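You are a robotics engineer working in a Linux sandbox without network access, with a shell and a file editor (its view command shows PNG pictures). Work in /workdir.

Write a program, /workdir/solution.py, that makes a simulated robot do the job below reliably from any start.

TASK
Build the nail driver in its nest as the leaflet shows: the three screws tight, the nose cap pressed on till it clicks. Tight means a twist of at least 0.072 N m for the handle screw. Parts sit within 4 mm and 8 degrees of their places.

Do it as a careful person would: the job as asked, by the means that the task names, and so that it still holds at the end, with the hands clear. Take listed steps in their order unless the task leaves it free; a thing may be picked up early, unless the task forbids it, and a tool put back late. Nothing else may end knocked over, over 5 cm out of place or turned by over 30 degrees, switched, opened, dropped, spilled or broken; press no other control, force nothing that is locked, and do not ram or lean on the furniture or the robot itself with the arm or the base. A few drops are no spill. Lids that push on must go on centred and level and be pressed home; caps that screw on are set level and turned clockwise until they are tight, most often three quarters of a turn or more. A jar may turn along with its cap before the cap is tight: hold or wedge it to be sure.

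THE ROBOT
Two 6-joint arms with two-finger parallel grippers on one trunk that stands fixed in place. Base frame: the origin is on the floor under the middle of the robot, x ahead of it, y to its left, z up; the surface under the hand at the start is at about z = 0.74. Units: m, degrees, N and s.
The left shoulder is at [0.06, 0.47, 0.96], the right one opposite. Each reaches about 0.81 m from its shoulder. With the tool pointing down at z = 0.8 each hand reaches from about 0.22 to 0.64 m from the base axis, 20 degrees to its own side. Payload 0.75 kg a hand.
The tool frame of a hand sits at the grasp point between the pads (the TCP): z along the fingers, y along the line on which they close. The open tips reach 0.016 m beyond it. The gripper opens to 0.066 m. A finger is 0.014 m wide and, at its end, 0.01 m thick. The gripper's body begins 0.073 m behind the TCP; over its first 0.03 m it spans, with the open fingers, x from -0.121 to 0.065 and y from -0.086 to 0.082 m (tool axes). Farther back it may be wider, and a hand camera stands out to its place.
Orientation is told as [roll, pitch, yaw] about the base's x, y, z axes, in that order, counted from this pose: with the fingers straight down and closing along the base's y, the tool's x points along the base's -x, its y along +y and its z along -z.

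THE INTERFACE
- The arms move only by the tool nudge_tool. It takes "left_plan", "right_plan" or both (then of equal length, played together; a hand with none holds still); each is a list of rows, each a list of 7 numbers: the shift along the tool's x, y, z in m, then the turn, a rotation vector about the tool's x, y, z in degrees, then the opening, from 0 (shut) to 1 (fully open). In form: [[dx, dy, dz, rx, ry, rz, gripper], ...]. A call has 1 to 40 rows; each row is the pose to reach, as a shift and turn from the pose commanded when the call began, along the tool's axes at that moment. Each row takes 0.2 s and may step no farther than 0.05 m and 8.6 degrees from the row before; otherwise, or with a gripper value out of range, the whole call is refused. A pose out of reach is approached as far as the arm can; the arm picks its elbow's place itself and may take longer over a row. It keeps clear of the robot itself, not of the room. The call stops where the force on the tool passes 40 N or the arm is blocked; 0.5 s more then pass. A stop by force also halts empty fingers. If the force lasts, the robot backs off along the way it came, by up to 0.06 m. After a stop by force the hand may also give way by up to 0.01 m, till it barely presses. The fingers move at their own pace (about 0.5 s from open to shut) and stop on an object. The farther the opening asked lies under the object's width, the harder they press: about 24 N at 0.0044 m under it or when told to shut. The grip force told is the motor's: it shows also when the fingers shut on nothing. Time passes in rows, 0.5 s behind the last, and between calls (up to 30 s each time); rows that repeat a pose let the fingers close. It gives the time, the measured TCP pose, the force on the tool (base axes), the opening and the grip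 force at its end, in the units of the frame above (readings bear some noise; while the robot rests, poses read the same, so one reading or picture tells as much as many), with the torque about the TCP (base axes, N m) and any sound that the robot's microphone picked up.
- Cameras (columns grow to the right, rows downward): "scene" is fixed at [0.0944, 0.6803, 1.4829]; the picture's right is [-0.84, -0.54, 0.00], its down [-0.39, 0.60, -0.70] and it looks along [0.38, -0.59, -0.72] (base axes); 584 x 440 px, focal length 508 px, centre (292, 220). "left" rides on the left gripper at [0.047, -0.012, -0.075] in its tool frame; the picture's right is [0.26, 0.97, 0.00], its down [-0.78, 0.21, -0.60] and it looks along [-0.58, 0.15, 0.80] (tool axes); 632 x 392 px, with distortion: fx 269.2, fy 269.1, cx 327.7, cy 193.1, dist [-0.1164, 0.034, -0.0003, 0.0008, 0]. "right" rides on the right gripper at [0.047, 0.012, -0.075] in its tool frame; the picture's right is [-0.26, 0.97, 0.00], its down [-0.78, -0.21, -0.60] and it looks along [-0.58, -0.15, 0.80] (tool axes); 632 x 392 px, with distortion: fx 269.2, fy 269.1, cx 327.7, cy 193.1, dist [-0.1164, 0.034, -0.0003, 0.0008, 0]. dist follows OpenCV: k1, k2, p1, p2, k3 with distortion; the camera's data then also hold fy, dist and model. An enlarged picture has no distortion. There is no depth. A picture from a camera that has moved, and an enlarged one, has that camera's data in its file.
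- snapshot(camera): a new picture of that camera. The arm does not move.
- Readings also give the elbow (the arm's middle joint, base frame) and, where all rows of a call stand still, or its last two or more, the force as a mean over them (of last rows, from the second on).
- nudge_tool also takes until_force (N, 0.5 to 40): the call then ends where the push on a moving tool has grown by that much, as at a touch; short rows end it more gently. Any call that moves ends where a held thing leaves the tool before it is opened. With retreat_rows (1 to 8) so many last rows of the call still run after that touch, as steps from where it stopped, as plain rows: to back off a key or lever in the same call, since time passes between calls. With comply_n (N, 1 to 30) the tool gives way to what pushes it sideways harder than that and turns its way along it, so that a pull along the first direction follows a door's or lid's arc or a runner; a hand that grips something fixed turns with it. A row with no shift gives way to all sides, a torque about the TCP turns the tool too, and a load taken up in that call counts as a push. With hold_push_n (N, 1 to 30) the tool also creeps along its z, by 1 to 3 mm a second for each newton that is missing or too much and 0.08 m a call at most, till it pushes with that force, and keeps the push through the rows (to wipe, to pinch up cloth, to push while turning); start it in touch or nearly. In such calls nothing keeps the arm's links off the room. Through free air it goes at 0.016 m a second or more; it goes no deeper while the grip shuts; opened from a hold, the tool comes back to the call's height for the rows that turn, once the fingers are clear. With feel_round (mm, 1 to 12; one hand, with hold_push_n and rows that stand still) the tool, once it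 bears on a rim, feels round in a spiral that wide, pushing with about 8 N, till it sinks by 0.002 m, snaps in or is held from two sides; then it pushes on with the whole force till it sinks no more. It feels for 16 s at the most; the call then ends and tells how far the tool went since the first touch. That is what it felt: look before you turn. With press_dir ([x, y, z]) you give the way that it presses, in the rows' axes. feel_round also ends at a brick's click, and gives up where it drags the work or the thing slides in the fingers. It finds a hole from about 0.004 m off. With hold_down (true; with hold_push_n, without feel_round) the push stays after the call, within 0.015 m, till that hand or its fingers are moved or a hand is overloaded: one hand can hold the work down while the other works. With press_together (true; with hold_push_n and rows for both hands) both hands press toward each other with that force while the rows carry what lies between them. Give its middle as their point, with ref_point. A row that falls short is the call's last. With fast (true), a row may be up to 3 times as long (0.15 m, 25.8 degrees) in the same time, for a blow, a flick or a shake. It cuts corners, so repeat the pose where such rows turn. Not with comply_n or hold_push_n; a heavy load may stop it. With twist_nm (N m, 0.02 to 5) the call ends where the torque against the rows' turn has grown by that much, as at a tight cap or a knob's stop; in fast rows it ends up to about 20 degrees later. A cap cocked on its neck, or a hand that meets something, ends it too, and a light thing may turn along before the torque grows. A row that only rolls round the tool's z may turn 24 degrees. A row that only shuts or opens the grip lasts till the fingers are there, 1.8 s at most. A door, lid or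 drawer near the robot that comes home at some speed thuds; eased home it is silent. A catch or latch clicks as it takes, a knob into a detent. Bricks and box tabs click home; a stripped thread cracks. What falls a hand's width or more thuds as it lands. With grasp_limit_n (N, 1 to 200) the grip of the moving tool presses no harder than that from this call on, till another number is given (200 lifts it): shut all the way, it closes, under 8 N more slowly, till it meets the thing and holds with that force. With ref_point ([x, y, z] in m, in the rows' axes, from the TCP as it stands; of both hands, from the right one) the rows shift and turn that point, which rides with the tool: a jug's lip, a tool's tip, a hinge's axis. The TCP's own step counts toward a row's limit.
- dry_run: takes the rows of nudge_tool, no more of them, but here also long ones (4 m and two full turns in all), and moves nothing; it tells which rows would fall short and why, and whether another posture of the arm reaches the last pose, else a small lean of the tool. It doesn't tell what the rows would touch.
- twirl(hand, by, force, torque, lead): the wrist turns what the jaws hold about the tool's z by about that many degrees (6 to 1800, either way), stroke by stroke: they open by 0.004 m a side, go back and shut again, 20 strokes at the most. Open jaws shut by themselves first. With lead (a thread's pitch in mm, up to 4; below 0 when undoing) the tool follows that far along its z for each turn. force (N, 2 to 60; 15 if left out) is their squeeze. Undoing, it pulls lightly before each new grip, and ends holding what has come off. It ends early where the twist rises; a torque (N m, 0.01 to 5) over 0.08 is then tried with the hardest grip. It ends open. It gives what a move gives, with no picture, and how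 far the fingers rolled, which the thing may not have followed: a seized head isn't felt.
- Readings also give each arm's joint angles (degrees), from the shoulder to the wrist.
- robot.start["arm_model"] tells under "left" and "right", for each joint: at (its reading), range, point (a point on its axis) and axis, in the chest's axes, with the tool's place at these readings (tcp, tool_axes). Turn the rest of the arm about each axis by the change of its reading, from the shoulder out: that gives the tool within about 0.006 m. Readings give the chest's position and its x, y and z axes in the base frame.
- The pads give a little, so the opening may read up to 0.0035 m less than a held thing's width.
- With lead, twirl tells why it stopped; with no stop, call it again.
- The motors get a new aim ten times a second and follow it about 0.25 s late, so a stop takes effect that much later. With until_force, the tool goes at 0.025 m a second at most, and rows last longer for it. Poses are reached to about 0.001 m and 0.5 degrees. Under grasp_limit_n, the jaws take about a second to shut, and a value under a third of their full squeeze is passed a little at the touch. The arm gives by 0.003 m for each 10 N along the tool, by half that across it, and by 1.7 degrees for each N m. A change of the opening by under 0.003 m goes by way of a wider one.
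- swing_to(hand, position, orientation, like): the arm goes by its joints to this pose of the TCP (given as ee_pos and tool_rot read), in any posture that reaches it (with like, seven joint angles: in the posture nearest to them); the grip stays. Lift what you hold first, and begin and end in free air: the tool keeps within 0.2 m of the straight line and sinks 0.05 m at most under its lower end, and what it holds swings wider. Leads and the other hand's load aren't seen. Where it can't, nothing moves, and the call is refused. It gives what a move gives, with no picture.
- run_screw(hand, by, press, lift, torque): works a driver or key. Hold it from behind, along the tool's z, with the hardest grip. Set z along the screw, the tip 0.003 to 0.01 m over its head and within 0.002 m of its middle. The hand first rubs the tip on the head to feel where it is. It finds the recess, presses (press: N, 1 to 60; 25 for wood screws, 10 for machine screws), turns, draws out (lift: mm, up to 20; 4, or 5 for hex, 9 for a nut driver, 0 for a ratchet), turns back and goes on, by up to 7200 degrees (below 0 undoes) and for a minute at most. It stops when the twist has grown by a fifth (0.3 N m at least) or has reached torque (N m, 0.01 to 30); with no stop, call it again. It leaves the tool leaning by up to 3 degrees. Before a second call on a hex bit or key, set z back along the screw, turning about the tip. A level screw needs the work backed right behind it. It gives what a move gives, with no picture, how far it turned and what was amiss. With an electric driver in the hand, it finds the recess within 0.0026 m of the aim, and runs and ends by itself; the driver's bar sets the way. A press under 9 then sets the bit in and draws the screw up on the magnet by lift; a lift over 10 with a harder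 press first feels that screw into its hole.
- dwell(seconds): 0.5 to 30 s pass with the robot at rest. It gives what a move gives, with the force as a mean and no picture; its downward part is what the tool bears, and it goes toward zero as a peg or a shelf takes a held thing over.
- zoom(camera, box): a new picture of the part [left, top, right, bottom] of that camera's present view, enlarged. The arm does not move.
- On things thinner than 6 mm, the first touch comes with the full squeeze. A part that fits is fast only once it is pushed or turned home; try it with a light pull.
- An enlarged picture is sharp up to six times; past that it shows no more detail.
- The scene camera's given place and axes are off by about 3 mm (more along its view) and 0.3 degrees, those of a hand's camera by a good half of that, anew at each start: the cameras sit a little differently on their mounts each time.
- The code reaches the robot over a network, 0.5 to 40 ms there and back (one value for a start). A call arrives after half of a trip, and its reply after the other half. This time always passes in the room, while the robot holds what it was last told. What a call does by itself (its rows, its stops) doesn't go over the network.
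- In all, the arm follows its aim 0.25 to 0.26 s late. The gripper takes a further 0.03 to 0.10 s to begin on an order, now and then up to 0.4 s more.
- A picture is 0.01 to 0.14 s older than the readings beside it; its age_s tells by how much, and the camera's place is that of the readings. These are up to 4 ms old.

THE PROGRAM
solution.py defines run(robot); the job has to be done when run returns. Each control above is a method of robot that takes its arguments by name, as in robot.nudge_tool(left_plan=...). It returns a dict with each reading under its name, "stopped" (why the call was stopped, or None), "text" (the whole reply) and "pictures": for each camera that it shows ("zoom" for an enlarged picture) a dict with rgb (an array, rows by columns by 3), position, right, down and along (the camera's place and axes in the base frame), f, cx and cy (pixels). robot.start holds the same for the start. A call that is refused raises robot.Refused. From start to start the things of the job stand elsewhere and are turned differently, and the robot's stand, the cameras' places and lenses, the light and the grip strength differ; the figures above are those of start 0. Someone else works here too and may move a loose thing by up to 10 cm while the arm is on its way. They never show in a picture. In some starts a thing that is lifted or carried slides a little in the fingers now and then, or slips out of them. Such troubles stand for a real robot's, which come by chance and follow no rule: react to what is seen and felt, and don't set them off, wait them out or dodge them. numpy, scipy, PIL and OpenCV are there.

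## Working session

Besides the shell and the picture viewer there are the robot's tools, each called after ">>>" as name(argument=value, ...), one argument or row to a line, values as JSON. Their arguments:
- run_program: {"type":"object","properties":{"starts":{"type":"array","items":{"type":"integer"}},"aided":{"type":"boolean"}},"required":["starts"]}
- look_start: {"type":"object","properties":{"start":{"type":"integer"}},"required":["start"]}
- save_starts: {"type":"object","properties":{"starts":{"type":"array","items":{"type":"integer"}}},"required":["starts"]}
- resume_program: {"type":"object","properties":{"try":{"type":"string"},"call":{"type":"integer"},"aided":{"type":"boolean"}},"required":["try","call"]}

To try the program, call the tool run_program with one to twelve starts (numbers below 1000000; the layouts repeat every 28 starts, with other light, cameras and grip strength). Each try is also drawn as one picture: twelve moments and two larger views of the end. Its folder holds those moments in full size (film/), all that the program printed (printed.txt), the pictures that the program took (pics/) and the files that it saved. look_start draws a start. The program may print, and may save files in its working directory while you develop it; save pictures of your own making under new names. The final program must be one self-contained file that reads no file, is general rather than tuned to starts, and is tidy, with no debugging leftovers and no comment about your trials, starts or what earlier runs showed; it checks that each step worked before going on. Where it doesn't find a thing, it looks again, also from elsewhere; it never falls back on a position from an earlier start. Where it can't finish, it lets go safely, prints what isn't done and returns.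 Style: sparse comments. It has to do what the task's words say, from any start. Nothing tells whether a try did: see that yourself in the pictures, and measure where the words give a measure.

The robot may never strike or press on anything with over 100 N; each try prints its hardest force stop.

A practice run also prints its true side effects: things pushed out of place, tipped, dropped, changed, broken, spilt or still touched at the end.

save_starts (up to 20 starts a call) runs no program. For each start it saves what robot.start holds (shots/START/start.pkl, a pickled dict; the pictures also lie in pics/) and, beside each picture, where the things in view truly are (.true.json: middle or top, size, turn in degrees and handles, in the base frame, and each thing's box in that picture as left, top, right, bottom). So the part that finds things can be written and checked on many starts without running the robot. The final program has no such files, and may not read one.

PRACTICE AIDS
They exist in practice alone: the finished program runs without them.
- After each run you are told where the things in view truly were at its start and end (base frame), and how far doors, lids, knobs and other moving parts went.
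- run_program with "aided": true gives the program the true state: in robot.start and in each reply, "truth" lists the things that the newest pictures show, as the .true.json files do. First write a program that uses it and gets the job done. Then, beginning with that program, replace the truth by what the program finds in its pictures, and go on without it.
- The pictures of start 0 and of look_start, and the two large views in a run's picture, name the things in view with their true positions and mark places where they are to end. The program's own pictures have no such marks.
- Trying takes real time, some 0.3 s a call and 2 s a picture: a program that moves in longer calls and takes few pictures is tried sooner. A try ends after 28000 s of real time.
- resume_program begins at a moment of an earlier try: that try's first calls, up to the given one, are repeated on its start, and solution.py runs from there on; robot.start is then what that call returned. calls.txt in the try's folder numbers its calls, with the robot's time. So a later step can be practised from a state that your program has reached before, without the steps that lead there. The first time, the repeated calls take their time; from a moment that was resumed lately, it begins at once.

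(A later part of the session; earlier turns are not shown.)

```bash
cd /workdir && cat src/f_bench.py src/i_plan.py
```

```text
# ---------------------------------------------------------------- the bench

MAP_CORNER, MAP_SIZE = np.array([0.0, -0.8]), np.array([1000, 1600])
WIDENINGS, CEILING = (1, 3, 21), 1.3
SIGHT = unit(np.array([-0.4, 0, 0.92]))
Shot = namedtuple('Shot', 'arm angles width picture')


def raised(T, mm, way=Z):
    return frame(p=way * mm * MM) @ T


def unsure(view, pose, move, tilt):
    """The covariance of a pose, as it seems from a camera whose own is known to so many mm and degrees."""
    return carried(inv(view.pose) @ pose, spread(move, tilt))


def loose(shape, pose, move, spin):
    """The covariance of the pose of a thing that may have slid by so many mm and turned by so many degrees."""
    return carried(frame(p=-apply(pose, shape.middle)) @ pose, spread([move, move, 0.2], [0.2, 0.2, spin]))


def turned(shape, pose, angles):
    middle = apply(pose, shape.middle)
    return [flat(*middle, a * DEG) @ frame(p=-middle) @ pose for a in angles]


def rested(shape, pose, seen):
    """The pose, slid and turned about the upright to where the shape was seen."""
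    a, b = apply(pose, shape.middle), apply(seen, shape.middle)
    return flat(b[0], b[1], a[2], heading(seen @ inv(pose))) @ frame(p=-a) @ pose


def relief(thing):
    """The thing's heights on a grid of 1 mm: the grid's window, and the heights in it at each widening."""
    if thing.relief[0] is not thing.pose:
        corners = (apply(thing.pose, thing.shape.corners)[:, :2] - MAP_CORNER) / MM
        low = np.clip(np.int32(corners.min(axis=0)) - 11, 0, MAP_SIZE - 1)
        high = np.clip(np.int32(corners.max(axis=0)) + 13, 1, MAP_SIZE)
        window = slice(low[0], high[0]), slice(low[1], high[1])
        xy = np.moveaxis(np.mgrid[window], 0, -1) * MM + MAP_CORNER
        heights = np.max([s.top(thing.pose, xy) for s in thing.shape.solids], axis=0)
        thing.relief = thing.pose, (window, [cv2.dilate(np.float32(heights), np.ones((n, n))) for n in WIDENINGS])
    return thing.relief[1]


class Terrain:
    """How high things stand over the table, as they are and widened for safety."""

    def __init__(self, things, floor):
        self.floor = floor
        self.exact, self.near, self.wide = maps = np.full((3, *MAP_SIZE), TABLE, np.float32)
        maps[:, :160, 570:1030] = np.linspace(4, TABLE, 160)[:, None]
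        for (rows, columns), heights in (relief(t) for t in things if t.pose is not None):
            maps[:, rows, columns] = np.maximum(maps[:, rows, columns], heights)

    @staticmethod
    def at(heights, P):
        cells = np.clip(np.int32((P[..., :2] - MAP_CORNER) / MM + 0.5), 0, MAP_SIZE - 1)
        return heights[cells[..., 0], cells[..., 1]]

    def sunk(self, heights, T, points):
        """How many mm the points must rise to be clear."""
        P = apply(T, points)
        return (self.at(heights, P) - P[:, 2]).max() / MM

    def finger_lift(self, T, width, heights=None):
        points = FINGER_POINTS + np.sign(FINGER_POINTS[:, 1:2]) * Y * width / 2 * MM
        return self.sunk(self.near if heights is None else heights, T, points)

    def body_lift(self, arm, T, heights=None):
        heights = self.wide if heights is None else heights
        return max(self.sunk(heights, T, PALM_POINTS) + 3, self.sunk(heights, arm.forearm(T), FOREARM_POINTS) + 10)

    def flight_lift(self, arm, T, opening=None):
        """How far the hand, with what it holds, must rise to move about freely."""
        width = opening or (arm.width if arm.held else arm.opening)
        lifts = [self.body_lift(arm, T) + 8, self.finger_lift(T, width, self.wide) + 12,
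                 (self.floor - apply(T, TIP * MM)[2]) / MM + 8]
        if arm.held:
            lifts += [self.sunk(self.wide, T @ arm.hold, arm.held.points) + 12,
                      (self.floor - apply(T @ arm.hold, arm.held.points)[:, 2].min()) / MM + 4]
        return max(lifts)


class Bench:
    """Both arms and all that is known of the table."""

    def __init__(self, robot):
        self.robot = robot
        self.arms = self.left, self.right = Arm(robot, 'left'), Arm(robot, 'right')
        self.nest, self.board, self.stand = Thing('nest', NEST), Thing('board', BOARD), Thing('screw stand', STAND)
        self.rack, self.leaflet = Thing('screwdriver block', RACK), Thing('leaflet', LEAFLET)
        self.parts = make_parts()
        self.halves, self.screws = [self.parts[0], self.parts[7]], self.parts[8:11]
        self.ram, self.spring, self.cap, self.driver = self.parts[3:5] + self.parts[11:]
        self.things = [self.nest, self.board, self.stand, self.rack, self.leaflet, *self.parts]
        self.shots, self.sightings = [], []
        self.active, self.watcher, self.floor, self.edge = None, None, 1.01, 0.0
        self.random = np.random.default_rng(0)

    def part(self, name):
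        return next(t for t in self.things if t.name == name)

    def terrain(self, *without):
        return Terrain([t for t in self.things if t not in without], self.floor)

    def on_table(self, xy):
        """Whether places lie on this station's part of the table."""
        if self.nest.pose is None:
            return xy[..., 0] > self.edge
        return (xy[..., 0] > self.edge + 0.006) & (abs(xy[..., 1] - self.nest.middle[1] + 0.035) < 0.47)

    def other(self, arm):
        return self.left if arm is self.right else self.right

    def hop(self, arm, start, goal, terrain):
        """A path up, over and down between two poses, no higher than it must be; empty if there is none."""
        ups = np.maximum([terrain.flight_lift(arm, T) for T in (start, goal)], 0)
        for _ in range(8):
            a, b = raised(start, ups[0]), raised(goal, ups[1])
            if max(a[2, 3], b[2, 3]) > CEILING:
                break
            path = arm.sweep(b, a)
            poses = [arm.forward(q) for q in path]
            lifts = [terrain.flight_lift(arm, T) for T in poses]
            if max(lifts) < 2:
                rise = arm.straight(a, 0.025, start) + [arm.inverse(a)] if ups[0] > 2 else []
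                return rise + path + (path[-1:] * 2 + arm.straight(goal, 0.02, b) if ups[1] > 2 else [])
            worst = poses[np.argmax(lifts)][2, 3] + max(lifts) * MM
            ups = np.maximum(ups, (worst - np.array([start[2, 3], goal[2, 3]])) / MM + 2)
        return []

    def way(self, arm, goal):
        """A free path to a pose, if need be by way of another one high up."""
        terrain, start = self.terrain(), arm.pose
        path = self.hop(arm, start, goal, terrain)
        for _ in range(60):
            if path:
                return path
            place = np.array([0.38, -arm.side * 0.3, 1.1]) + self.random.normal(size=3) * (0.05, 0.1, 0.02)
            via = frame(rot(Z * self.random.uniform(-np.pi, np.pi)) @ DOWN, place)
            if arm.reaches(via, 5):
                legs = self.hop(arm, start, via, terrain), self.hop(arm, via, goal, terrain)
                path = all(legs) and legs[0] + legs[1]
        raise Blocked('no free way for the %s arm' % arm.name)

    def travel(self, arm, goal, opening=None):
        """Takes a hand to a pose; its opening changes only once the fingers are clear."""
        if self.active not in (None, arm):
            self.park(self.active)
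        self.active = arm
        if opening is not None and opening != arm.opening:
            terrain = self.terrain()
            lift = terrain.finger_lift(arm.pose, arm.width, terrain.wide)
            if lift > 0:
                arm.go(raised(arm.pose, lift + 12))
            arm.opening = opening
        for _ in range(4):
            arm.follow(self.way(arm, goal))
            if norm(arm.miss(goal)) < 25:
                return
            log('BLOCKED', arm.name, arm.miss(goal), '%.3f' % arm.stretch(goal))
            arm.go(raised(arm.pose, 20))
        raise Blocked('the %s arm is blocked' % arm.name)

    def park(self, arm):
        self.active = arm
        self.travel(arm, frame(DOWN, (0.3, -arm.side * 0.5, 1.1)))
        self.active = None

    def outlooks(self, arm, point, distance, count, lean):
        """Hand poses, drawn at random, from which the camera looks at a point."""
        leans = Rotation.from_rotvec(self.random.normal(size=(count, 3)) * (lean, lean, 0))
        turns = Rotation.from_rotvec(np.outer(self.random.uniform(-np.pi, np.pi, count), Z))
        poses = np.tile(np.eye(4), (count, 1, 1))
        poses[:, :3, :3] = R = (leans * turns).as_matrix() @ DOWN
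        poses[:, :3, 3] = point - R @ (SIGHT * distance + arm.mount[:3, 3])
        return poses, R @ SIGHT, arm.strain(poses) - np.sum(R * arm.pose[:3, :3], axis=(1, 2)) / 4

    def vantage(self, arm, point, distance, choice=400):
        """A free pose from which the hand's camera looks down at a point; less choice gives more variety."""
        terrain = self.terrain()
        for _ in range(12):
            poses, sights, cost = self.outlooks(arm, point, distance, choice, 0.35)
            for k in np.argsort(cost + 20 * sights[:, 2])[:np.isfinite(cost).sum()]:
                if arm.reaches(poses[k], 12) and terrain.flight_lift(arm, poses[k], SPAN) < 0:
                    return poses[k]
            distance *= 1.05
        return None

    def side_path(self, worker, points, tools, across):
        """A path for the free hand to where it sees the points from the side, with the worker at these poses."""
        arm, terrain, point = self.other(worker), self.terrain(), points.mean(axis=0)
        taken = cKDTree(np.vstack([worker.body(T) for T in tools]))
        own = unit(point - (tools[0] @ worker.mount)[:3, 3])
        blockers = [(shape, inv(tools[0])) for shape in (PALM, fingers(worker.width))]
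        blockers += [(t.shape, inv(t.pose)) for t in self.things if t.pose is not None]
        draws = [(d, *self.outlooks(arm, point, d, 500, 0.55)) for d in (0.18, 0.21, 0.25, 0.3)]
        poses = np.vstack([draw[1] for draw in draws])
        cost = np.concatenate([strain / 3 + 4 * (sights @ own) ** 2 + ((sights[:, 2] + 0.5) / 0.2) ** 2 + 20 * d
                               + 8 * (sights @ across) ** 2 for d, _, sights, strain in draws])

        def apart(T):
            return taken.query(arm.body(T), distance_upper_bound=0.04)[0].min() > 0.035

        def in_sight(T):
            eye = apply(T, arm.mount[:3, 3])
            return not (OPEN.hides(arm.mount[:3, 3], apply(inv(T), points), 6 * MM).any()
                        or any(shape.hides(apply(back, eye), apply(back, points), MM).any() for shape, back in blockers))

        for T in poses[np.argsort(cost)[:min(np.isfinite(cost).sum(), 400)]]:
            if arm.reaches(T, 10) and in_sight(T) and apart(T) and terrain.flight_lift(arm, T, SPAN) < 0:
                path = self.way(arm, T)
                if all(apart(arm.forward(q)) for q in path):
                    return path
        return None

    @contextmanager
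    def watching(self, worker, points, tools, across=np.zeros(3)):
        """Has the free hand watch the points for a while."""
        arm, path = self.other(worker), self.side_path(worker, points, tools, across)
        home, arm.opening = arm.joints, SPAN
        if path:
            arm.follow(path)
            self.watcher = arm
        try:
            yield
        finally:
            self.watcher = None
            for _ in range(3 if path else 0):
                if not arm.follow(path[np.argmin(norm(path - arm.joints, axis=1))::-1] + [home])['stopped']:
                    break

    def shot(self, arm, points=None, margin=20):
        """A picture from a hand, enlarged round the points (with a margin in mm) if any are given."""
        camera = arm.pose @ arm.mount
        box = np.array([130, 0, 530, 248])
        if points is not None:
            P = apply(inv(camera), points)
            depth = max(np.median(P[:, 2]), 0.06)
            uv = P[:, :2] / np.maximum(P[:, 2:], 0.02)
            r2 = np.minimum(np.sum(uv ** 2, axis=1, keepdims=True), 2)
            uv = np.clip(269 * uv * (1 - 0.116 * r2 + 0.034 * r2 ** 2) + (328, 193), 0, (632, 392))
            share = ((np.ptp(uv, axis=0) + 2 * margin * MM * 269 / depth) / (632, 392)).max()
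            half = np.array([316, 196]) * np.clip(max(share, 0.05 / depth), 0.17, 0.9)
            middle = np.clip((uv.min(axis=0) + uv.max(axis=0)) / 2, half, (632, 392) - half)
            box = np.r_[middle - half, middle + half]
        return Shot(arm, arm.angles, arm.width, arm.picture(box))

    def view(self, arm, points, margin):
        return self.recall(self.shot(arm, points, margin))

    def recall(self, shot):
        """The view that a shot gives, with all that is known by now."""
        arm = shot.arm
        hand = arm.forward(shot.angles + arm.offsets)
        blockers = [(fingers(shot.width), hand)] + [(t.shape, t.pose) for t in self.things if t.pose is not None]
        blockers += [(a.held.shape, a.pose @ a.hold) for a in self.arms if a.held]
        if arm is self.watcher:
            worker = self.other(arm)
            blockers += [(fingers(worker.width), worker.pose), (PALM, worker.pose)]
        return View(shot.picture, hand @ arm.mount, blockers)

    def find_fingers(self, arm, shots):
        """Corrects the camera's place on the hand by the open fingers, which alone stay sharp in the mean of the shots."""
        shots = [shot for shot in shots if shot.arm is arm]
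        mean = np.uint8(np.mean([shot.picture['rgb'] for shot in shots], axis=0))
        view, shape = View({**shots[0].picture, 'rgb': mean}, arm.mount), fingers(np.median([shot.width for shot in shots]))
        cov = carried(inv(arm.mount), spread([2, 2, 4], 0.17))
        fits = [view.fit(shape, np.eye(4), cov, 6, view.search(shape, [shift(z=z)], 30)[1]) for z in range(-9, 10, 3)]
        T, _, share = max(fits, key=lambda fit: fit[2])
        log('fingers', arm.name, np.array([f[2] for f in fits]), untwist(T)[:3] / MM)
        if share > 0.6:
            arm.mount = inv(T) @ arm.mount

    def sight_nest(self, shot):
        """Looks for the nest in a shot, and calibrates on it if it shows well."""
        view, pose = self.recall(shot), self.nest.pose
        known = sum(s[0] is shot.arm for s in self.sightings)
        cov = unsure(view, pose, 10, 3)
        seen = view.track(NEST, turned(NEST, pose, range(-12, 13, 6) if known < 3 else [0]), cov, 50 if known < 3 else 20)[0]
        seen, cov, share = view.fit(NEST, pose, cov, 4, seen)
        if share > 0.75:
            seen = inv(view.pose) @ seen
            weight = inv(np.linalg.cholesky(2 * cov + carried(seen, spread(0.6, 0.12))))
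            self.sightings.append((shot.arm, shot.angles, seen, weight))
            self.calibrate()

    def calibrate(self):
        """Fits the joints' offsets and the nest's place to all sightings."""
        def place(x):
            return flat(*x[12:14], TABLE + PLATE, x[14])

        def misses(x):
            out = [x[:12] / np.tile([1.5, 1, 1, 3, 2, 4], 2) / DEG]
            for arm, angles, seen, weight in self.sightings:
                offsets = x[:6] if arm is self.left else x[6:12]
                miss = weight @ untwist(inv(arm.forward(angles + offsets) @ arm.mount @ seen) @ place(x))
                out.append(miss / (1 + miss @ miss / 30) ** 0.25)
            return np.concatenate(out)

        start = np.r_[self.left.offsets, self.right.offsets, self.nest.pose[:2, 3], heading(self.nest.pose)]
        x = least_squares(misses, start, x_scale=0.01, ftol=1e-3).x
        self.left.offsets, self.right.offsets, self.nest.pose = x[:6], x[6:12], place(x)

# ---------------------------------------------------------------- choosing grasps

Stance = namedtuple('Stance', 'cost tool spin gap lift')
Move = namedtuple('Move', 'cost arm grasp pick places')


def way_out(T):
    """The steepest direction in which the fingers can leave what is between them."""
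    return unit(Z - T[2, 1] * T[:3, 1])


def stance(arm, pose, spins, grasp, terrain, gaps, drop=0.0, run_up=0.0):
    """The easiest way for an arm to have a part in this grasp at this pose, or up to `drop` mm over it.

    The hand must also have room `run_up` mm farther along the part.
    """
    tools = pose @ spins @ grasp.pose
    costs, best = arm.strain(tools), None
    for k in np.argsort(costs)[:np.isfinite(costs).sum()]:
        if best and best.cost < costs[k]:
            break
        T, before = tools[k], raised(tools[k], run_up, pose[:3, 0])
        if not (arm.reaches(T, 4) and arm.reaches(raised(before, 45), 2)):
            continue
        for gap in gaps:
            lift = max(terrain.finger_lift(raised(T, h, way_out(T)), grasp.width + 2 * gap) for h in (0, 8, 20)) + 1
            cost = costs[k] + 0.3 * (gaps[0] - gap) + max(lift, 0) * 1.5 / max(drop, 1)
            if (lift <= drop and (not best or cost < best.cost)
                    and all(terrain.body_lift(arm, raised(tool, max(lift, 0))) < 0 for tool in (T, before))):
                best = Stance(cost, T, spins[k], gap, max(lift, 0))
    return best


def estimates(arm, grasps, pose, spins, picking):
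    """For each grasp, the least strain of holding a part at this pose."""
    tools = np.array([g.skew @ g.pose if picking else g.pose for g in grasps])
    return arm.strain((pose @ spins)[:, None] @ tools).min(axis=0)


def ranked(arms, part, grasps, pose, goals):
    """(least cost, arm, grasp) for all ways to take a part from a pose to goals, the easiest first."""
    options = []
    for arm in arms:
        least = estimates(arm, grasps, pose, part.spins, True)
        least += sum(estimates(arm, grasps, goal, part.plays, False) for goal in goals)
        options += [(cost + g.cost, arm, g) for cost, g in zip(least, grasps)]
    return sorted(options, key=lambda o: o[0])


def plan(arms, part, grasps, goals, terrain, drop=0.0):
    """The easiest way to take a part from where it lies and hold it at each of the goals, or None."""
    best, limit, run_up = None, np.inf, part.route[0][0] - part.route[-1][0]
    for least, arm, grasp in ranked(arms, part, grasps, part.pose, goals):
        if least >= limit:
            break
        gaps = (min(6, (SPAN - grasp.width) / 2), 3) if grasp.skew is STRAIGHT else (10,)
        stances = [stance(arm, part.pose, part.spins @ grasp.skew, grasp, terrain, gaps, 0 if part.cradled else 2.5)]
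        for goal in goals:
            stances.append(stances[-1] and stance(arm, goal, part.plays, grasp, terrain, (3,), drop, run_up))
        if stances[-1] and grasp.cost + sum(s.cost for s in stances) < limit:
            limit = grasp.cost + sum(s.cost for s in stances)
            best = Move(limit, arm, grasp, stances[0], stances[1:])
    return best
```

```bash
cd /workdir && cat src/g_survey.py src/h_search.py
```

```text
# ---------------------------------------------------------------- finding things

CELL = 0.002
GRID = np.moveaxis(np.mgrid[0.16:0.86:CELL, -0.58:0.52:CELL], 0, -1)


def placed(shape, xy, z, attitude=np.eye(4)):
    """The pose that stands a shape, in this attitude, on level z with its middle over xy."""
    low = apply(attitude, shape.corners)[:, 2].min()
    return frame(p=np.r_[xy - apply(attitude, shape.middle)[:2], z - low]) @ attitude


def joined(*members):
    """One shape from (shape, pose) pairs."""
    return Shape([Solid(apply(T, s.corners) / MM, s.look)
                  for shape, T in members for s in shape.solids])


class Survey:
    """Pictures taken from high up, laid over one another."""

    def __init__(self, bench, shots):
        self.bench = bench
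        self.views = [bench.recall(shot) for shot in shots]
        self.masks = [view.clear() for view in self.views]

    def mosaic(self, z, images):
        """The mean of one image for each view, as they lie on the level z."""
        total, count = 0, 0.5
        for view, mask, image in zip(self.views, self.masks, images):
            back = inv(view.pose)
            plane = np.c_[back[:3, 1] * CELL, back[:3, 0] * CELL, apply(back, [*GRID[0, 0], z])]
            H = np.vstack([view.f * plane[:2] + np.outer(view.centre, plane[2]), plane[2]])
            laid = cv2.warpPerspective(cv2.blur(np.dstack([image * mask, mask]), (2, 2)), H, GRID.shape[1::-1],
                                       flags=cv2.WARP_INVERSE_MAP + cv2.INTER_LINEAR)
            laid *= (GRID @ back[2, :2] + back[2, 2] * z + back[2, 3] > 0)[..., None]
            total, count = total + laid[..., 0], count + laid[..., 1]
        return total / count

    def tinted(self, look, enough):
        """For each view, how much more than the table it shows a colour."""
        images = []
        for view, mask in zip(self.views, self.masks):
            tint = np.log(view.soft) @ np.float32(look[:3])
            uv = np.int32(view.project(level(GRID[60:-70:4, ::4].reshape(-1, 2), TABLE)))
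            u, v = uv[((uv >= 0) & (uv < view.size)).all(axis=1)].T
            table = (mask * (1 - self.plate(view)))[v, u] > 0
            tint -= np.median(tint[v, u][table]) if table.sum() > 10 else np.inf
            images.append(np.float32(np.clip(tint / enough, -0.3, 1)))
        return images

    def plate(self, view):
        nest = self.bench.nest.pose
        return view.covered([] if nest is None else [(NEST.solids[0], inv(view.pose) @ nest)])

    def specks(self, size):
        """For each view, where something up to `size` mm thick is greyer than the wood round it, or unlike the nest's plate."""
        images, band = [], np.ones((11, 11))
        for view, grey in zip(self.views, self.tinted(GREY, 0.35)):
            wide = 2 * int(size * MM * view.f / (view.pose[2, 3] - TABLE)) + 1
            odd = np.log(view.soft / (cv2.medianBlur(view.rgb, wide) + np.float32(10)))
            on_wood = np.minimum(odd @ np.float32(GREY[:3]) / 0.35, grey) * (1 - cv2.dilate(self.plate(view), band))
            images.append(np.clip(on_wood + 2 * norm(odd, axis=2) * cv2.erode(self.plate(view), band) - 0.15, 0, 1))
        return images

    def spots(self, images, heights, size, count):
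        """The places where a patch about `size` mm wide, at these heights over the table, stands out most."""
        mosaic, sigma = np.mean([self.mosaic(TABLE + h * MM, images) for h in heights], axis=0), size * MM / CELL / 3
        n = 2 * int(size) + 9
        mosaic -= np.maximum(*[cv2.morphologyEx(mosaic, cv2.MORPH_OPEN, np.ones(line)) for line in ((1, n), (n, 1))])
        merit = cv2.GaussianBlur(mosaic, (0, 0), sigma) - 0.9 * cv2.GaussianBlur(mosaic, (0, 0), 2.5 * sigma)
        peaks = (merit > 0.01) & (merit == cv2.dilate(merit, np.ones((2 * int(sigma) + 5,) * 2))) & self.bench.on_table(GRID)
        order = np.argsort(-merit[peaks])[:count]
        self.merits = merit[peaks][order]
        return GRID[peaks][order]

    def best_views(self, shape, pose, count):
        """The views that show most of the shape, the nearer ones first."""
        seen = np.array([v.sees(shape, pose) for v in self.views])
        far = np.array([norm(v.pose[:3, 3] - apply(pose, shape.middle)) for v in self.views])
        return [k for k in np.argsort(far - seen)[:count] if seen[k] > 0.3]

    def examine(self, shape, poses, reach, doubt=(1, 0.2)):
        """Tries the poses in the views that show them best; gives how well the shape shows, and where."""
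        views, best = [self.views[k] for k in self.best_views(shape, poses[0], 4)], (0, None)
        for lead in views[:2]:
            pixels = reach * MM * lead.f / norm(lead.pose[:3, 3] - apply(poses[0], shape.middle))
            pose, start = lead.search(shape, poses, pixels)
            seen = lead.fit(shape, pose, loose(shape, pose, reach, 8), max(5, pixels / 8), start)[0]
            pose, shares, places = rested(shape, pose, seen), [], []
            for view in views:
                cov = loose(shape, pose, 2, 2) + unsure(view, pose, *doubt)
                seen, _, share = view.track(shape, [pose], cov, 4 * doubt[0])
                shares.append(share * min(1, 2 * view.sees(shape, pose)))
                places.append(untwist(inv(pose) @ seen))
            score = sum(sorted(shares)[-3:]) / max(2.5, len(shares[:3]))
            if score > best[0]:
                best = score, rested(shape, pose, pose @ twist(np.average(places, 0, np.array(shares) ** 4 + 1e-9)))
            if score > 0.8:
                break
        return best

    def best(self, shape, groups, reach, **options):
        """How well the shape shows at best among these groups of poses, and where."""
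        found = 0, None
        for poses in groups:
            found = max(found, self.examine(shape, poses, reach, **options), key=lambda f: f[0])
            if found[0] > 0.8:
                break
        return found

    def pose_of(self, shape, groups, reach, enough=0.6, **options):
        score, pose = self.best(shape, groups, reach, **options)
        log('pose_of', '%.2f' % score)
        return pose if score > enough else None

    def scan(self, part, point, reach):
        """The poses within `reach` mm of a point in which a part's outline shows best in all views together."""
        terrain, found, step = self.bench.terrain(part), [], max(1.25, part.size / 50)
        steps = np.arange(-reach, reach + 1, step) * MM
        shifts = np.dstack([*np.meshgrid(steps, steps), np.zeros((len(steps),) * 2)])
        floors = terrain.at(terrain.exact, point + shifts)
        levels, counts = np.unique(floors.round(4), return_counts=True)
        slopes = []
        for view, mask in zip(self.views, self.masks):
            blur = 0.36 * step * MM * view.f / norm(view.pose[:3, 3] - point)
            smooth = cv2.GaussianBlur(np.log(view.soft), (0, 0), blur)
            slopes.append([cv2.Sobel(smooth, -1, *d, ksize=1, scale=-blur) * mask[..., None] for d in ((1, 0), (0, 1))])
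        for ground, (attitude, angles) in itertools.product(levels[counts > 0.12 * floors.size], part.rests):
            tried = []
            for pose in turned(part.shape, placed(part.shape, point[:2], ground, attitude), angles):
                score, points = 0, 30
                for view, slope in zip(self.views, slopes):
                    P, _, normals, looks = view.edges(part.shape, inv(view.pose) @ pose, 9)
                    if len(P):
                        uv = np.float32(view.project(apply(pose, P)[:, None] + shifts.reshape(-1, 3)))
                        fall = sum(cv2.remap(s, uv, None, cv2.INTER_LINEAR) * n[:, None, None] for s, n in zip(slope, normals.T))
                        fall = np.moveaxis(fall.reshape(-1, *shifts.shape), -1, 1)
                        score, points = score + cv2.dilate(agreement(fall, looks).sum(axis=0), np.ones((2, 2))), points + len(P)
                score = score / points * (abs(cv2.erode(floors, np.ones((5, 5))) - ground) < MM)
                tried.append((score.max(), frame(p=shifts.reshape(-1, 3)[score.argmax()]) @ pose))
            found += sorted(tried, key=lambda f: -f[0])[:3]
        found.sort(key=lambda f: -f[0])
        self.merits = [f[0] for f in found]
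        return [pose for merit, pose in found if merit > 0.6 * found[0][0]]

    def table_edge(self):
        floor = np.median(self.mosaic(TABLE, self.tinted(GREY, 0.4)), axis=1) > 0.4
        return GRID[np.argmin(floor), 0, 0]

    def find_nest(self):
        spots = self.spots(self.tinted(GREY, 0.5), [6], 170, 5)
        poses = (placed(NEST, xy, TABLE + 0.005, turn(Z, -90)) for xy in spots)
        pose = self.pose_of(NEST, (turned(NEST, T, range(-12, 13, 6)) for T in poses), 80, 0.7, doubt=(10, 3))
        return None if pose is None else flat(*pose[:2, 3], TABLE + PLATE, heading(pose))

    def find_leaflet(self):
        white = (self.mosaic(TABLE, self.tinted(GREY, 0.5)) > 0.5) & (GRID[..., 0] > self.bench.nest.middle[0] + 0.1)
        _, labels, stats, _ = cv2.connectedComponentsWithStats(cv2.morphologyEx(np.uint8(white), cv2.MORPH_OPEN, np.ones((3, 3))))
        groups = []
        for label in 1 + np.argsort(-stats[1:, cv2.CC_STAT_AREA])[:2]:
            points = GRID[labels == label]
            y = np.mean(np.percentile(points[:, 1], (3, 97)))
            x = points[abs(points[:, 1] - y) < 0.03, 0].min(initial=1)
            groups.append([flat(x, y, TABLE, a * DEG) for a in range(-24, 25, 3)])
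        return self.pose_of(LEAFLET, groups, 90, 0.5)

    def find_driver(self):
        """The electric screwdriver, as it stands in its block."""
        shape = joined((self.bench.driver.shape, np.eye(4)), (RACK, np.eye(4)))
        spots = self.spots(self.tinted(GREEN, 0.6), [130, 170, 210], 42, 3)
        return self.pose_of(shape, ([flat(*xy, TABLE + 0.006, a * DEG) for a in range(0, 360, 8)] for xy in spots), 25, 0.5)

    def find_board(self):
        """The board, by the parts that still lie in their cradles."""
        parts = [p for p in self.bench.parts if p.cradle is not None and p.cradled]
        shape = joined((Shape(BOARD.solids[:1]), np.eye(4)), *[(p.shape, p.cradle) for p in parts])
        anchor = max(parts, key=lambda p: p.name == 'ram')
        spots = self.spots(self.tinted(anchor.look, 0.6), [17], 20, 8)
        back = frame(p=-anchor.cradle[:3, 3] * (1, 1, 0))
        return self.pose_of(shape, ([flat(*xy, TABLE, a * DEG) @ back for a in range(0, 360, 8)] for xy in spots), 20, 0.45)

    def find_stand(self):
        spots = self.spots(self.tinted(WOOD, 0.4), [21], 60, 6)
        return self.pose_of(STAND, (turned(STAND, placed(STAND, xy, TABLE), range(0, 360, 8)) for xy in spots), 60, 0.6)

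    def candidates(self, part, count):
        """Where a loose part may be, in any way that it can rest: groups of poses, the likeliest first."""
        terrain, groups = self.bench.terrain(part), []
        images = self.specks(25 if part.size > 100 else 11) if part.look in (METAL, CHROME) else self.tinted(part.look, 0.6)
        for attitude, angles in part.rests:
            *sides, height = np.ptp(apply(attitude, part.shape.corners), axis=0) / MM
            heights = [0.45 * height, 0.7 * height, height] if height > 25 else [0.7 * height]
            for xy, merit in zip(self.spots(images, heights, 0.8 * np.sqrt(np.prod(sides)), count), self.merits):
                ground = terrain.at(terrain.exact, xy)
                ground = ground if ground < TABLE + 0.009 else TABLE
                groups.append((merit, turned(part.shape, placed(part.shape, xy, ground, attitude), angles)))
        groups.sort(key=lambda g: -g[0])
        self.merits = [g[0] for g in groups]
        return [poses for _, poses in groups]

    def find_part(self, part):
        return self.pose_of(part.shape, self.candidates(part, 5), 8 + part.size / 4, 0.6)

SURE = 0.6


class Searcher(Bench):
    """Looks round the table."""

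    def shoot(self, arm, point, distance, choice=400, points=None, margin=20):
        """Goes to look at a point and takes a shot; None if the arm cannot get a view of it."""
        pose = self.vantage(arm, np.asarray(point), distance, choice)
        if pose is None:
            return None
        self.travel(arm, pose, SPAN)
        return self.shot(arm, points, margin)

    def nearer(self, point):
        return min(self.arms, key=lambda a: norm(a.shoulder - point) - 0.04 * (a is self.active))

    def overview(self, jog=0.0):
        spots = [(x + jog, y + jog, TABLE) for k, y in enumerate(np.arange(0.36, -0.5, -0.16))
                 for x in (0.32, 0.48, 0.64)[::(-1) ** k]] + [(0.52, -0.45 + jog, 0.85), (0.45, -0.3 + jog, 0.85)]
        shots = [self.shoot(self.left if y > -0.03 else self.right, (x, y, z), 0.39) for x, y, z in spots]
        return [shot for shot in shots if shot]

    def first_look(self):
        """Calibrates the cameras and the arms, and finds everything."""
        for arm in self.arms:
            arm.settle()
        self.park(self.right)
        driver = self.driver
        for jog in (0, 0.05, -0.05):
            self.shots += self.overview(jog)
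            for arm in self.arms:
                self.find_fingers(arm, self.shots)
            survey = Survey(self, self.shots)
            if self.nest.pose is None:
                self.edge = survey.table_edge()
                self.nest.pose = survey.find_nest()
            if self.nest.pose is None:
                continue
            for k in survey.best_views(NEST, self.nest.pose, 12):
                self.sight_nest(self.shots[k])
            survey = Survey(self, self.shots)
            self.leaflet.pose, driver.pose = survey.find_leaflet(), survey.find_driver()
            if self.leaflet.pose is not None and driver.pose is not None:
                break
        if self.nest.pose is None or driver.pose is None:
            raise Failed('the nest or the screwdriver was not found')
        if self.leaflet.pose is None:
            self.leaflet.pose = flat(self.nest.middle[0] + 0.25, self.nest.middle[1], TABLE, 0)
        self.rack.pose, self.floor = driver.pose, TABLE + 0.09
        for arm in (self.right, self.left):
            self.tune(arm)
        self.take_stock(self.shots)
        self.floor = TABLE + 0.04

    def tune(self, arm):
        """Finishes an arm's calibration with near views of the nest."""
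        for distance in np.linspace(0.28, 0.19, 6):
            shot = self.shoot(arm, self.nest.middle, distance, 12, apply(self.nest.pose, NEST.corners), 15)
            if shot:
                self.shots.append(shot)
                self.sight_nest(shot)

    def take_stock(self, shots):
        """Finds all that is missing in these shots."""
        if self.driver.pose is None and not self.held(self.driver):
            self.driver.pose = Survey(self, shots).find_driver()
            self.rack.pose = self.rack.pose if self.driver.pose is None else self.driver.pose
        if self.board.pose is None and any(p.cradled for p in self.parts):
            self.board.pose = Survey(self, shots).find_board()
        for part in self.missing():
            if part.cradled:
                part.pose = None if self.board.pose is None else self.board.pose @ part.cradle
            elif part in self.halves:
                part.pose = Survey(self, shots).find_part(part)
        if self.stand.pose is None:
            self.stand.pose = Survey(self, shots).find_stand()
        small = [p for p in self.missing() if not p.cradled and p not in (*self.halves, self.driver)]
        for name in dict.fromkeys(p.name for p in small):
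            alike, tried, doubtful = [p for p in small if p.name == name], [], [(0.5, None)]
            centre = alike[0].shape.middle
            for poses in Survey(self, shots).candidates(alike[0], 7)[:10]:
                middle = apply(poses[0], centre)
                if alike and all(norm(point - middle) > 0.02 for point in tried):
                    score, pose = self.inspect(alike[0], middle)
                    tried.append(middle if score < 0.5 else apply(pose, centre))
                    if score > SURE:
                        alike.pop(0).pose = pose
                    elif name != 'screw':
                        doubtful.append((score, pose))
            if alike:
                alike[0].pose = max(doubtful, key=lambda found: found[0])[1]

    def held(self, part):
        return any(arm.held is part for arm in self.arms)

    def missing(self):
        return [p for p in self.parts if p.pose is None and not p.fitted and not self.held(p)]

    def lying(self, survey, part, point):
        """The poses round a point in which a part may lie, clear of what else is there."""
        terrain = self.terrain(part)
        others = [p.middle for p in self.parts if p is not part and p.pose is not None and p.name == part.name]
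        others = cKDTree(np.vstack([apply(self.nest.pose, level(PINS + BOLTS, 0) * MM), *others])[:, :2])

        def free(P):
            buried = terrain.at(terrain.exact, P) - P[:, 2] > max(2, part.size / 20) * MM
            return buried.mean() < 0.03 and others.query(P[:, :2])[0].min() > 4 * MM

        return [T for T in survey.scan(part, point, max(14 + part.size / 6, part.size / 2)) if free(apply(T, part.points))]

    def inspect(self, part, point, again=True):
        """Looks closely for a small part round a point; gives how well it shows, and where."""
        arm, size = self.nearer(point), part.size
        shots = [self.shoot(arm, point, max(0.2, 2.2 * size * MM), choice, point[None], 30 + 0.6 * size) for choice in (200, 8, 8)]
        survey = Survey(self, [shot for shot in shots if shot])
        poses = self.lying(survey, part, point) if survey.views else []
        found = survey.best(part.shape, [[T] for T in poses], 3)
        if part.cradle is not None and self.board.pose is not None and survey.views:
            cradle = self.board.pose @ part.cradle
            if norm((apply(cradle, part.shape.middle) - point)[:2]) < 0.02 + size / 3 * MM:
                score, pose = survey.examine(part.shape, [cradle], 8)
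                found = max(found, (score + 0.12, pose), key=lambda fit: fit[0])
        for v in survey.views if found[1] is not None else (): show(v, part, found[1], found[0])
        log('inspect', part.name, point / MM, len(poses), '%.2f' % found[0], found[1] is not None and (apply(found[1], part.shape.middle) / MM, found[1][2, :3].round(1)))
        if again and 0.47 < found[0] <= SURE:
            return max(found, self.inspect(part, apply(found[1], part.shape.middle), False), key=lambda fit: fit[0])
        return found

    def find(self, part, trail):
        """Looks for a part round the places where it last was, then all over the table."""
        log('FIND', part.name, (trail / MM).ravel())
        part.cradled, part.sought = part.cradled and not part.sought, True
        if not part.cradled and part not in (*self.halves, self.driver):
            part.pose = None
            score, pose = self.inspect(part, np.r_[trail[0, :2], TABLE + 0.015])
            if score > SURE:
                part.pose = pose
                return
        near = trail.mean(axis=0)
        for jog in (None, 0.04, -0.04):
            for thing in [self.board] + [p for p in self.parts if p.cradled] if part.cradled else [part]:
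                thing.pose = None
            if jog is None:
                spots = [(near[0] + x, near[1] + y, TABLE) for x, y in ((0, 0), (.07, 0), (0, .08), (-.07, 0), (0, -.08))]
                shots = [shot for shot in (self.shoot(self.nearer(near), spot, 0.34) for spot in spots) if shot]
            else:
                shots = self.overview(jog)
            if shots:
                self.take_stock(shots)
            if part.pose is not None:
                return
        raise Failed('the %s was not found' % part.name)
```

```bash
cd /workdir && cat src/j_hands.py; cat /tmp/mock1.txt
```

```text
# ---------------------------------------------------------------- moving parts

TIPS = frame(p=TIP * MM)


class Handler(Searcher):
    """Picks parts up and sets them in place, by sight."""

    def drift(self, view, anchors):
        """The correction of the hand's pose that the things in view ask for, and the camera's covariance after it."""
        camera, cov = view.pose, spread(2.5, 0.6)
        for things, reach in ((anchors, 9), (anchors[1:], 1))[:len(anchors)]:
            first = things[0]
            group, T = Group([(t.shape, inv(first.pose) @ t.pose) for t in things]), inv(camera) @ first.pose
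            prior = carried(T, cov) + loose(group, first.pose, 0.3, 0.15)
            seen, seen_cov, share = view.track(group, [view.pose @ T], prior, reach)
            show(view, Thing(first.name, group), seen, share)
            if share > 0.45:
                T = inv(view.pose) @ seen
                camera, cov = first.pose @ inv(T), carried(inv(T), seen_cov)
        return camera @ inv(view.pose), cov

    def watch(self, arm, part, pose, anchors, margin):
        """A view of a part, with the drift of that camera's hand and its covariance."""
        points, lead = apply(pose, part.shape.corners), apply(pose, part.lead)
        if part is self.driver:
            drift = self.drift(self.view(arm, lead[None], 45), anchors) if anchors else (np.eye(4), spread(2.5, 0.6))
            return self.view(arm, points[points[:, 2] > lead[2] + 0.08], 15), *drift
        if part is self.cap and anchors:
            points, margin = np.vstack([points, apply(self.halves[0].pose, np.array([125, 0, HALF]) * MM)]), 20
        elif arm is self.watcher:
            points = points[norm(points - lead, axis=1) < 0.1]
        view = self.view(arm, points, margin)
        return view, *self.drift(view, anchors)

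    def locate(self, arm, anchors=(), doubt=1.0):
        """Updates how the part lies in the fingers; gives the correction of the hand's pose."""
        part, hand = arm.held, arm.pose
        own, drift, own_cov = self.watch(arm, part, hand @ arm.hold, anchors, 30)
        if self.watcher:
            side, side_drift, side_cov = self.watch(self.watcher, part, hand @ arm.hold, anchors, 35)
            there = inv(side_drift) @ drift
        fits = []
        for pivot, doubt, cost in ((0, doubt, 0), (0, 2, 0.07), *[(a, 1, 0.12) for a in part.sway * np.array([-3, 3, -6, 6])]):
            pose, *poses = [hand @ TIPS @ turn(Y, pivot + a * doubt * part.sway) @ inv(TIPS) @ arm.hold for a in (0, -1, 1, -2, 2)]
            cov = carried(inv(TIPS) @ arm.hold, spread(np.array([2, 0.5, 2]) * doubt, np.array([1.5, part.sway, 1.5]) * doubt))
            seen, seen_cov, share = own.track(part.shape, [pose, *poses], cov, 3 * doubt)
            shares = [share]
            if share > 0.45:
                pose, cov = seen, 2 * seen_cov
            true = drift @ pose
            if self.watcher:
                both = cov + carried(inv(own.pose) @ pose, own_cov)
                total = both + carried(inv(side.pose) @ there @ pose, side_cov)
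                seen, _, share = side.track(part.shape, [there @ pose], total, 1 + 3 * doubt)
                shares.append(share)
                if share > 0.45:
                    pull = np.linalg.solve(total, untwist(inv(there @ pose) @ seen))
                    pose, true = pose @ twist(cov @ pull), true @ twist(both @ pull)
            fits.append((np.mean(shares) - cost, pose, true, shares))
            if min(shares) - cost > 0.58:
                break
        _, pose, true, shares = max(fits, key=lambda fit: fit[0])
        show(own, part, pose, shares[0])
        if self.watcher: show(side, part, inv(side_drift) @ true, shares[1])
        DEV['held'] = np.array(shares), untwist(inv(hand @ TIPS) @ pose @ inv(arm.hold) @ TIPS) / U6
        arm.hold = inv(hand) @ pose
        return true @ inv(pose)

    def sight(self, arm, part):
        """Takes a close look at a part that is about to be picked; None if it is not there."""
        view = self.view(arm, apply(part.pose, part.shape.corners), 45 if part.cradled else 25)
        if part.cradled:
            drift = self.drift(view, [self.board])[0]
            poses, reach = [inv(drift) @ part.pose], 3
            cov = spread([1, 0.7, 0.5], [0.1, 0.5, 0.7])
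        else:
            poses, reach = turned(part.shape, part.pose, (0, -5, 5)), 8
            cov = loose(part.shape, part.pose, 4, 4) + unsure(view, part.pose, *(2.5, 0.6) if part is self.driver else (0.7, 0.2))
        seen, _, share = view.track(part.shape, poses, cov, reach)
        show(view, part, seen, share)
        log('sight', part.name, '%.2f' % share, untwist(inv(part.pose) @ seen) / U6)
        return seen if share > 0.4 else None

    def pick(self, part, move, lift=25):
        """Takes hold of a part and lifts it; gives the pose in which it lay."""
        arm, grasp, stance = move.arm, move.grasp, move.pick
        terrain, way, opening = self.terrain(), way_out(stance.tool), grasp.width + 2 * stance.gap
        height = next((h for h in range(35, 200, 5) if terrain.flight_lift(arm, raised(stance.tool, h, way), opening) < 0), 200)
        self.travel(arm, raised(stance.tool, height, way), opening)
        seen = self.sight(arm, part)
        if seen is None:
            raise Lost(part)
        pose = rested(part.shape, part.pose, seen)
        tool = raised(pose @ stance.spin @ grasp.pose, stance.lift)
        arm.go(raised(tool, 16, way), 1.2)
        if np.ptp(apply(pose, part.shape.corners)[:, 2]) < 0.012 or (part is self.ram and not lift):
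            arm.go(raised(tool, 3.5, way), 0.8)
            if part.cradled or not lift:
                arm.grip(grasp.width + 4.5)
            arm.feel(raised(tool, np.clip(terrain.finger_lift(tool, opening) - 3, -8, -4.5)), 0.003)
        else:
            arm.go(tool, 1.2, 0.005)
        miss = arm.miss(tool)
        arm.grip(0)
        log('pick miss', miss, 'width %.1f' % arm.width)
        if part.cradled and arm.width > grasp.width + 2:
            arm.grip(arm.width + 4)
            arm.go(raised(arm.pose, 2.5), 1.2)
            arm.grip(0)
            log('pick again', arm.miss(tool), 'width %.1f' % arm.width)
        if not grasp.width - 5 < arm.width < grasp.width + 2:
            arm.grip(max(opening, arm.width + 4))
            arm.go(raised(tool, height, way))
            raise Lost(part)
        hand = arm.pose
        hold = inv(hand) @ pose @ stance.spin
        hold = shift(y=-(hold @ grasp.pose)[1, 3] / MM) @ hold
        arm.take(part, hold)
        part.pose, part.cradled = None, False
        if lift:
            arm.go(raised(arm.pose, lift))
        if lift and part.name != 'screw':
            self.locate(arm)
            log('lifted', *DEV['held'])
        return hand @ arm.hold

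    def align(self, arm, target, anchors, back, within=0.9):
        """Brings the held part to a pose by sight; gives the way from true poses to the hand's own there."""
        terrain = self.terrain()
        for _ in range(5):
            tool = back @ target @ inv(arm.hold)
            if not arm.reaches(tool, -2, 0.004) or terrain.body_lift(arm, tool, terrain.near) > 8:
                raise Blocked('the %s lies too askew in the fingers' % arm.held.name)
            arm.go(tool, within)
            back = inv(self.locate(arm, anchors, 0.5))
            miss = arm.miss(back @ target @ inv(arm.hold))
            log('align', miss @ self.nest.pose[:3, :3], *DEV['held'])
            if norm(miss * (1, 1, 0.4)) < within:
                break
        return back

    def release(self, arm, pose, gap=3):
        part, way = arm.held, way_out(arm.pose)
        arm.let_go(gap)
        part.pose = pose
        if self.watcher: show(self.view(self.watcher, apply(pose, part.shape.corners), 35), part, pose, arm.width)
        arm.go(raised(arm.pose, 35, way), step=0.007)

    def short(self, arm, pose, way):
        """How many mm each corner of the held part has still to go, against a way, to get to a pose."""
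        corners = arm.held.shape.corners
        return (apply(arm.pose @ arm.hold, corners) - apply(pose, corners)) @ way / MM

    def advance(self, arm, target, anchors, back, way, last, slack):
        """Moves the held part on to a pose, easing it in if it catches; gives whether it is there, and the new `back`."""
        part = arm.held
        seating = last and part in self.halves
        for force, near in zip((3, 5, 7, 0), np.minimum((2.7, 3.4, 4.1, 9), slack)):
            arm.feel(back @ target @ inv(arm.hold))
            back = inv(self.locate(arm, anchors, 0.7))
            tool, short = back @ target @ inv(arm.hold), self.short(arm, back @ target, way)
            aside = norm(np.cross(arm.miss(tool), way))
            log('step', force, arm.miss(tool) @ self.nest.pose[:3, :3], 'high %.1f %.1f' % (short.min(), short.max()), *DEV['held'], off(part))
            if not force or (short.max() < (1.3 if seating else near if part.axis is X else 2.7) and aside < 2.3):
                break
            if short.max() > slack:
                if not (last and part.axis is None and arm.rub(raised(tool, short.mean()))):
                    break
            elif seating:
                arm.push(raised(tool, -3), -force * Z, 0.6)
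        return short.max() < slack and aside < 3.2, back

    def insert(self, arm, route, anchors, way):
        """Takes the held part along a route, and starts over where it stays caught."""
        part, back = arm.held, inv(self.locate(arm, anchors))
        log('over', self.watcher and self.watcher.name, *DEV['held'])
        for attempt in range(6):
            slack = part.slack + 0.5 * attempt * (part.axis is X and part.drop > 3)
            back = self.align(arm, route[0], anchors, back, 1.6 if 'ram' in part.name else 0.9)
            for target in route[1:]:
                there, back = self.advance(arm, target, anchors, back, way, target is route[-1], slack)
                if not there:
                    arm.go(raised(arm.pose, -self.short(arm, back @ route[0], way).min(), way))
                    break
            else:
                return
        raise Blocked('the %s catches on its way in' % part.name)

    def set_down(self, part, move, pose):
        """Stands the held part on a level place."""
        arm, pose = move.arm, pose @ move.places[0].spin
        self.travel(arm, raised(pose, 20) @ inv(arm.hold))
        if part.name != 'screw':
            self.locate(arm)
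            log('set down', *DEV['held'])
        arm.go(raised(pose, 5) @ inv(arm.hold), 1.0)
        arm.feel(raised(pose, -1.5) @ inv(arm.hold), 0.002)
        log('set down', arm.miss(pose @ inv(arm.hold)))
        self.release(arm, rested(part.shape, pose, arm.pose @ arm.hold))

    def check(self, views, part):
        """Where a part that was let go lies, in its place or on top of it; None if it is not seen."""
        middle, home, fits = frame(p=part.shape.middle), self.base(part).pose @ part.home, []
        drifts = [self.drift(view, self.anchors(part)) for view in views]
        places = [np.clip(self.offset(part, part.pose)[0], *part.room), *range(round(part.room[0] / 8) * 8, int(part.room[1]) + 4, 8)]
        guesses = [(home @ shift(x), spread([3, 1, 1], 2), 0) for x in places] + [(part.pose, spread(2, 4), 0.07)]
        for up, tilt in [(8, 0 * X)] + [(6, a * s) for a in np.eye(3) for s in (-14, 14)]:
            guesses.append((raised(home @ shift(places[0]) @ middle @ turn(tilt, 1) @ inv(middle), up), spread(2, 5), 0.1))
        for k, (pose, cov, cost) in enumerate(guesses):
            cov, shares = carried(inv(middle), cov), []
            for view, (drift, camera_cov) in zip(views, drifts):
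                prior = cov + carried(inv(view.pose) @ inv(drift) @ pose, camera_cov)
                seen, seen_cov, share = view.track(part.shape, [inv(drift) @ pose], prior, 5 if not any(s > 0.45 for s in shares) else 3)
                shares.append(share)
                if share > 0.45:
                    pose, cov = drift @ seen, 2 * seen_cov
            fits.append((np.mean(shares) - cost, pose, shares, k))
            if min(shares) > 0.65 and not cost and part is not self.cap:
                break
        _, pose, shares, k = max(fits, key=lambda fit: fit[0])
        for v, d, s in zip(views, drifts, shares): show(v, part, inv(d[0]) @ pose, s)
        log('check', part.name, k, np.array(shares), np.array([f[0] for f in fits]), self.offset(part, pose), off(part))
        return pose if max(shares) > 0.5 else None

    def base(self, part):
        return self.nest if part is self.halves[0] else self.halves[0]

    def anchors(self, part):
        """The things by which the cameras take their bearings at a part's place."""
        return self.parts[:2] if part is self.cap else list(dict.fromkeys([self.nest, self.base(part)]))

    def offset(self, part, pose):
        """How far, in mm along the axes of the work, a part at this pose is from its place."""
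        return (apply(inv(self.base(part).pose) @ pose, part.shape.middle) - apply(part.home, part.shape.middle)) / MM

    def astray(self, part, pose):
        """Whether a part that is seen at a pose is out of its place."""
        axes = np.eye(3) if part.axis is None else [part.axis]
        x, y, z = self.offset(part, pose)
        tilt = max(angle(pose[:3, :3] @ axis, self.nest.pose[:3, :3] @ axis) for axis in axes)
        tilt = min(tilt, 180 - tilt) if len(part.plays) > len(part.spins) else tilt
        high, askew = (2, 3) if part in self.halves else (3.3, 9)
        return not part.room[0] < x < part.room[1] or abs(y) > 3.5 or z > high or tilt > askew

    def glance(self, arm, part):
        """A view of a part that lies in its place or near it."""
        if part.name == 'screw':
            return self.view(arm, (self.halves[0].pose @ part.home)[None, :3, 3], 40)
        return self.view(arm, apply(part.pose, part.shape.corners), 60 if part is self.cap else 35)

    def rise(self, view, screw):
        """How many mm a screw's head stands over its seat; None if it is not seen over its hole."""
        half, fits = self.halves[0], []
        seat = half.pose @ screw.home
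        view.blockers = [blocker for blocker in view.blockers if blocker[0] is not screw.shape]
        drift, camera_cov = self.drift(view, [self.nest, half])
        for height in np.arange(0, 11, 2.5):
            pose = inv(drift) @ raised(seat, height)
            cov = spread([0.5, 0.5, 1.5], 1) + carried(inv(view.pose) @ pose, camera_cov)
            seen, _, share = view.track(HEAD, [pose], cov, 1.5)
            fits.append((share, (inv(seat) @ drift @ seen)[:3, 3] / MM, seen))
        share, place, seen = max(fits, key=lambda fit: fit[0])
        show(view, Thing('head', HEAD), seen, share)
        log('rise', '%.2f' % share, place, off(screw))
        return place[2] if share > 0.5 and norm(place[:2]) < 2 else None
```

```bash
cd /workdir && sleep 45; cat /tmp/mock1.txt; pgrep -af mock; cat tools/ed.py
```

```text
0 ASIDE screw 0 ('right', array([ 143.68, -102.58,   14.45]))
11 FIND screw [ 304.74 -130.82  760.45]
undone []
calls 446 23s {'FOUND': 1, 'stopover': 1, 'ASIDE': 1, 'sight': 16, 'pick': 16, 'set': 1, 'TRUTH': 15, 'FIND': 1, 'PLAN': 12, 'lifted': 10, 'over': 12, 'align': 17, 'step': 20, 'arrived': 12, 'check': 11, 'SLIDE': 2, 'drag': 2, 'rise': 9, 'slid': 3, 'aim': 3, 'peck': 3, 'press': 21, 'tip': 3, 'put': 2, 'snap': 1}
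def sub(f,a,b,n=1):
    p='/workdir/src/'+f;s=open(p).read();assert a in s,(f,a);open(p,'w').write(s.replace(a,b,n))
def between(f,a,b,new):
    p='/workdir/src/'+f;s=open(p).read();i=s.index(a);j=s.index(b,i) if b else len(s);open(p,'w').write(s[:i]+new+s[j:])
```

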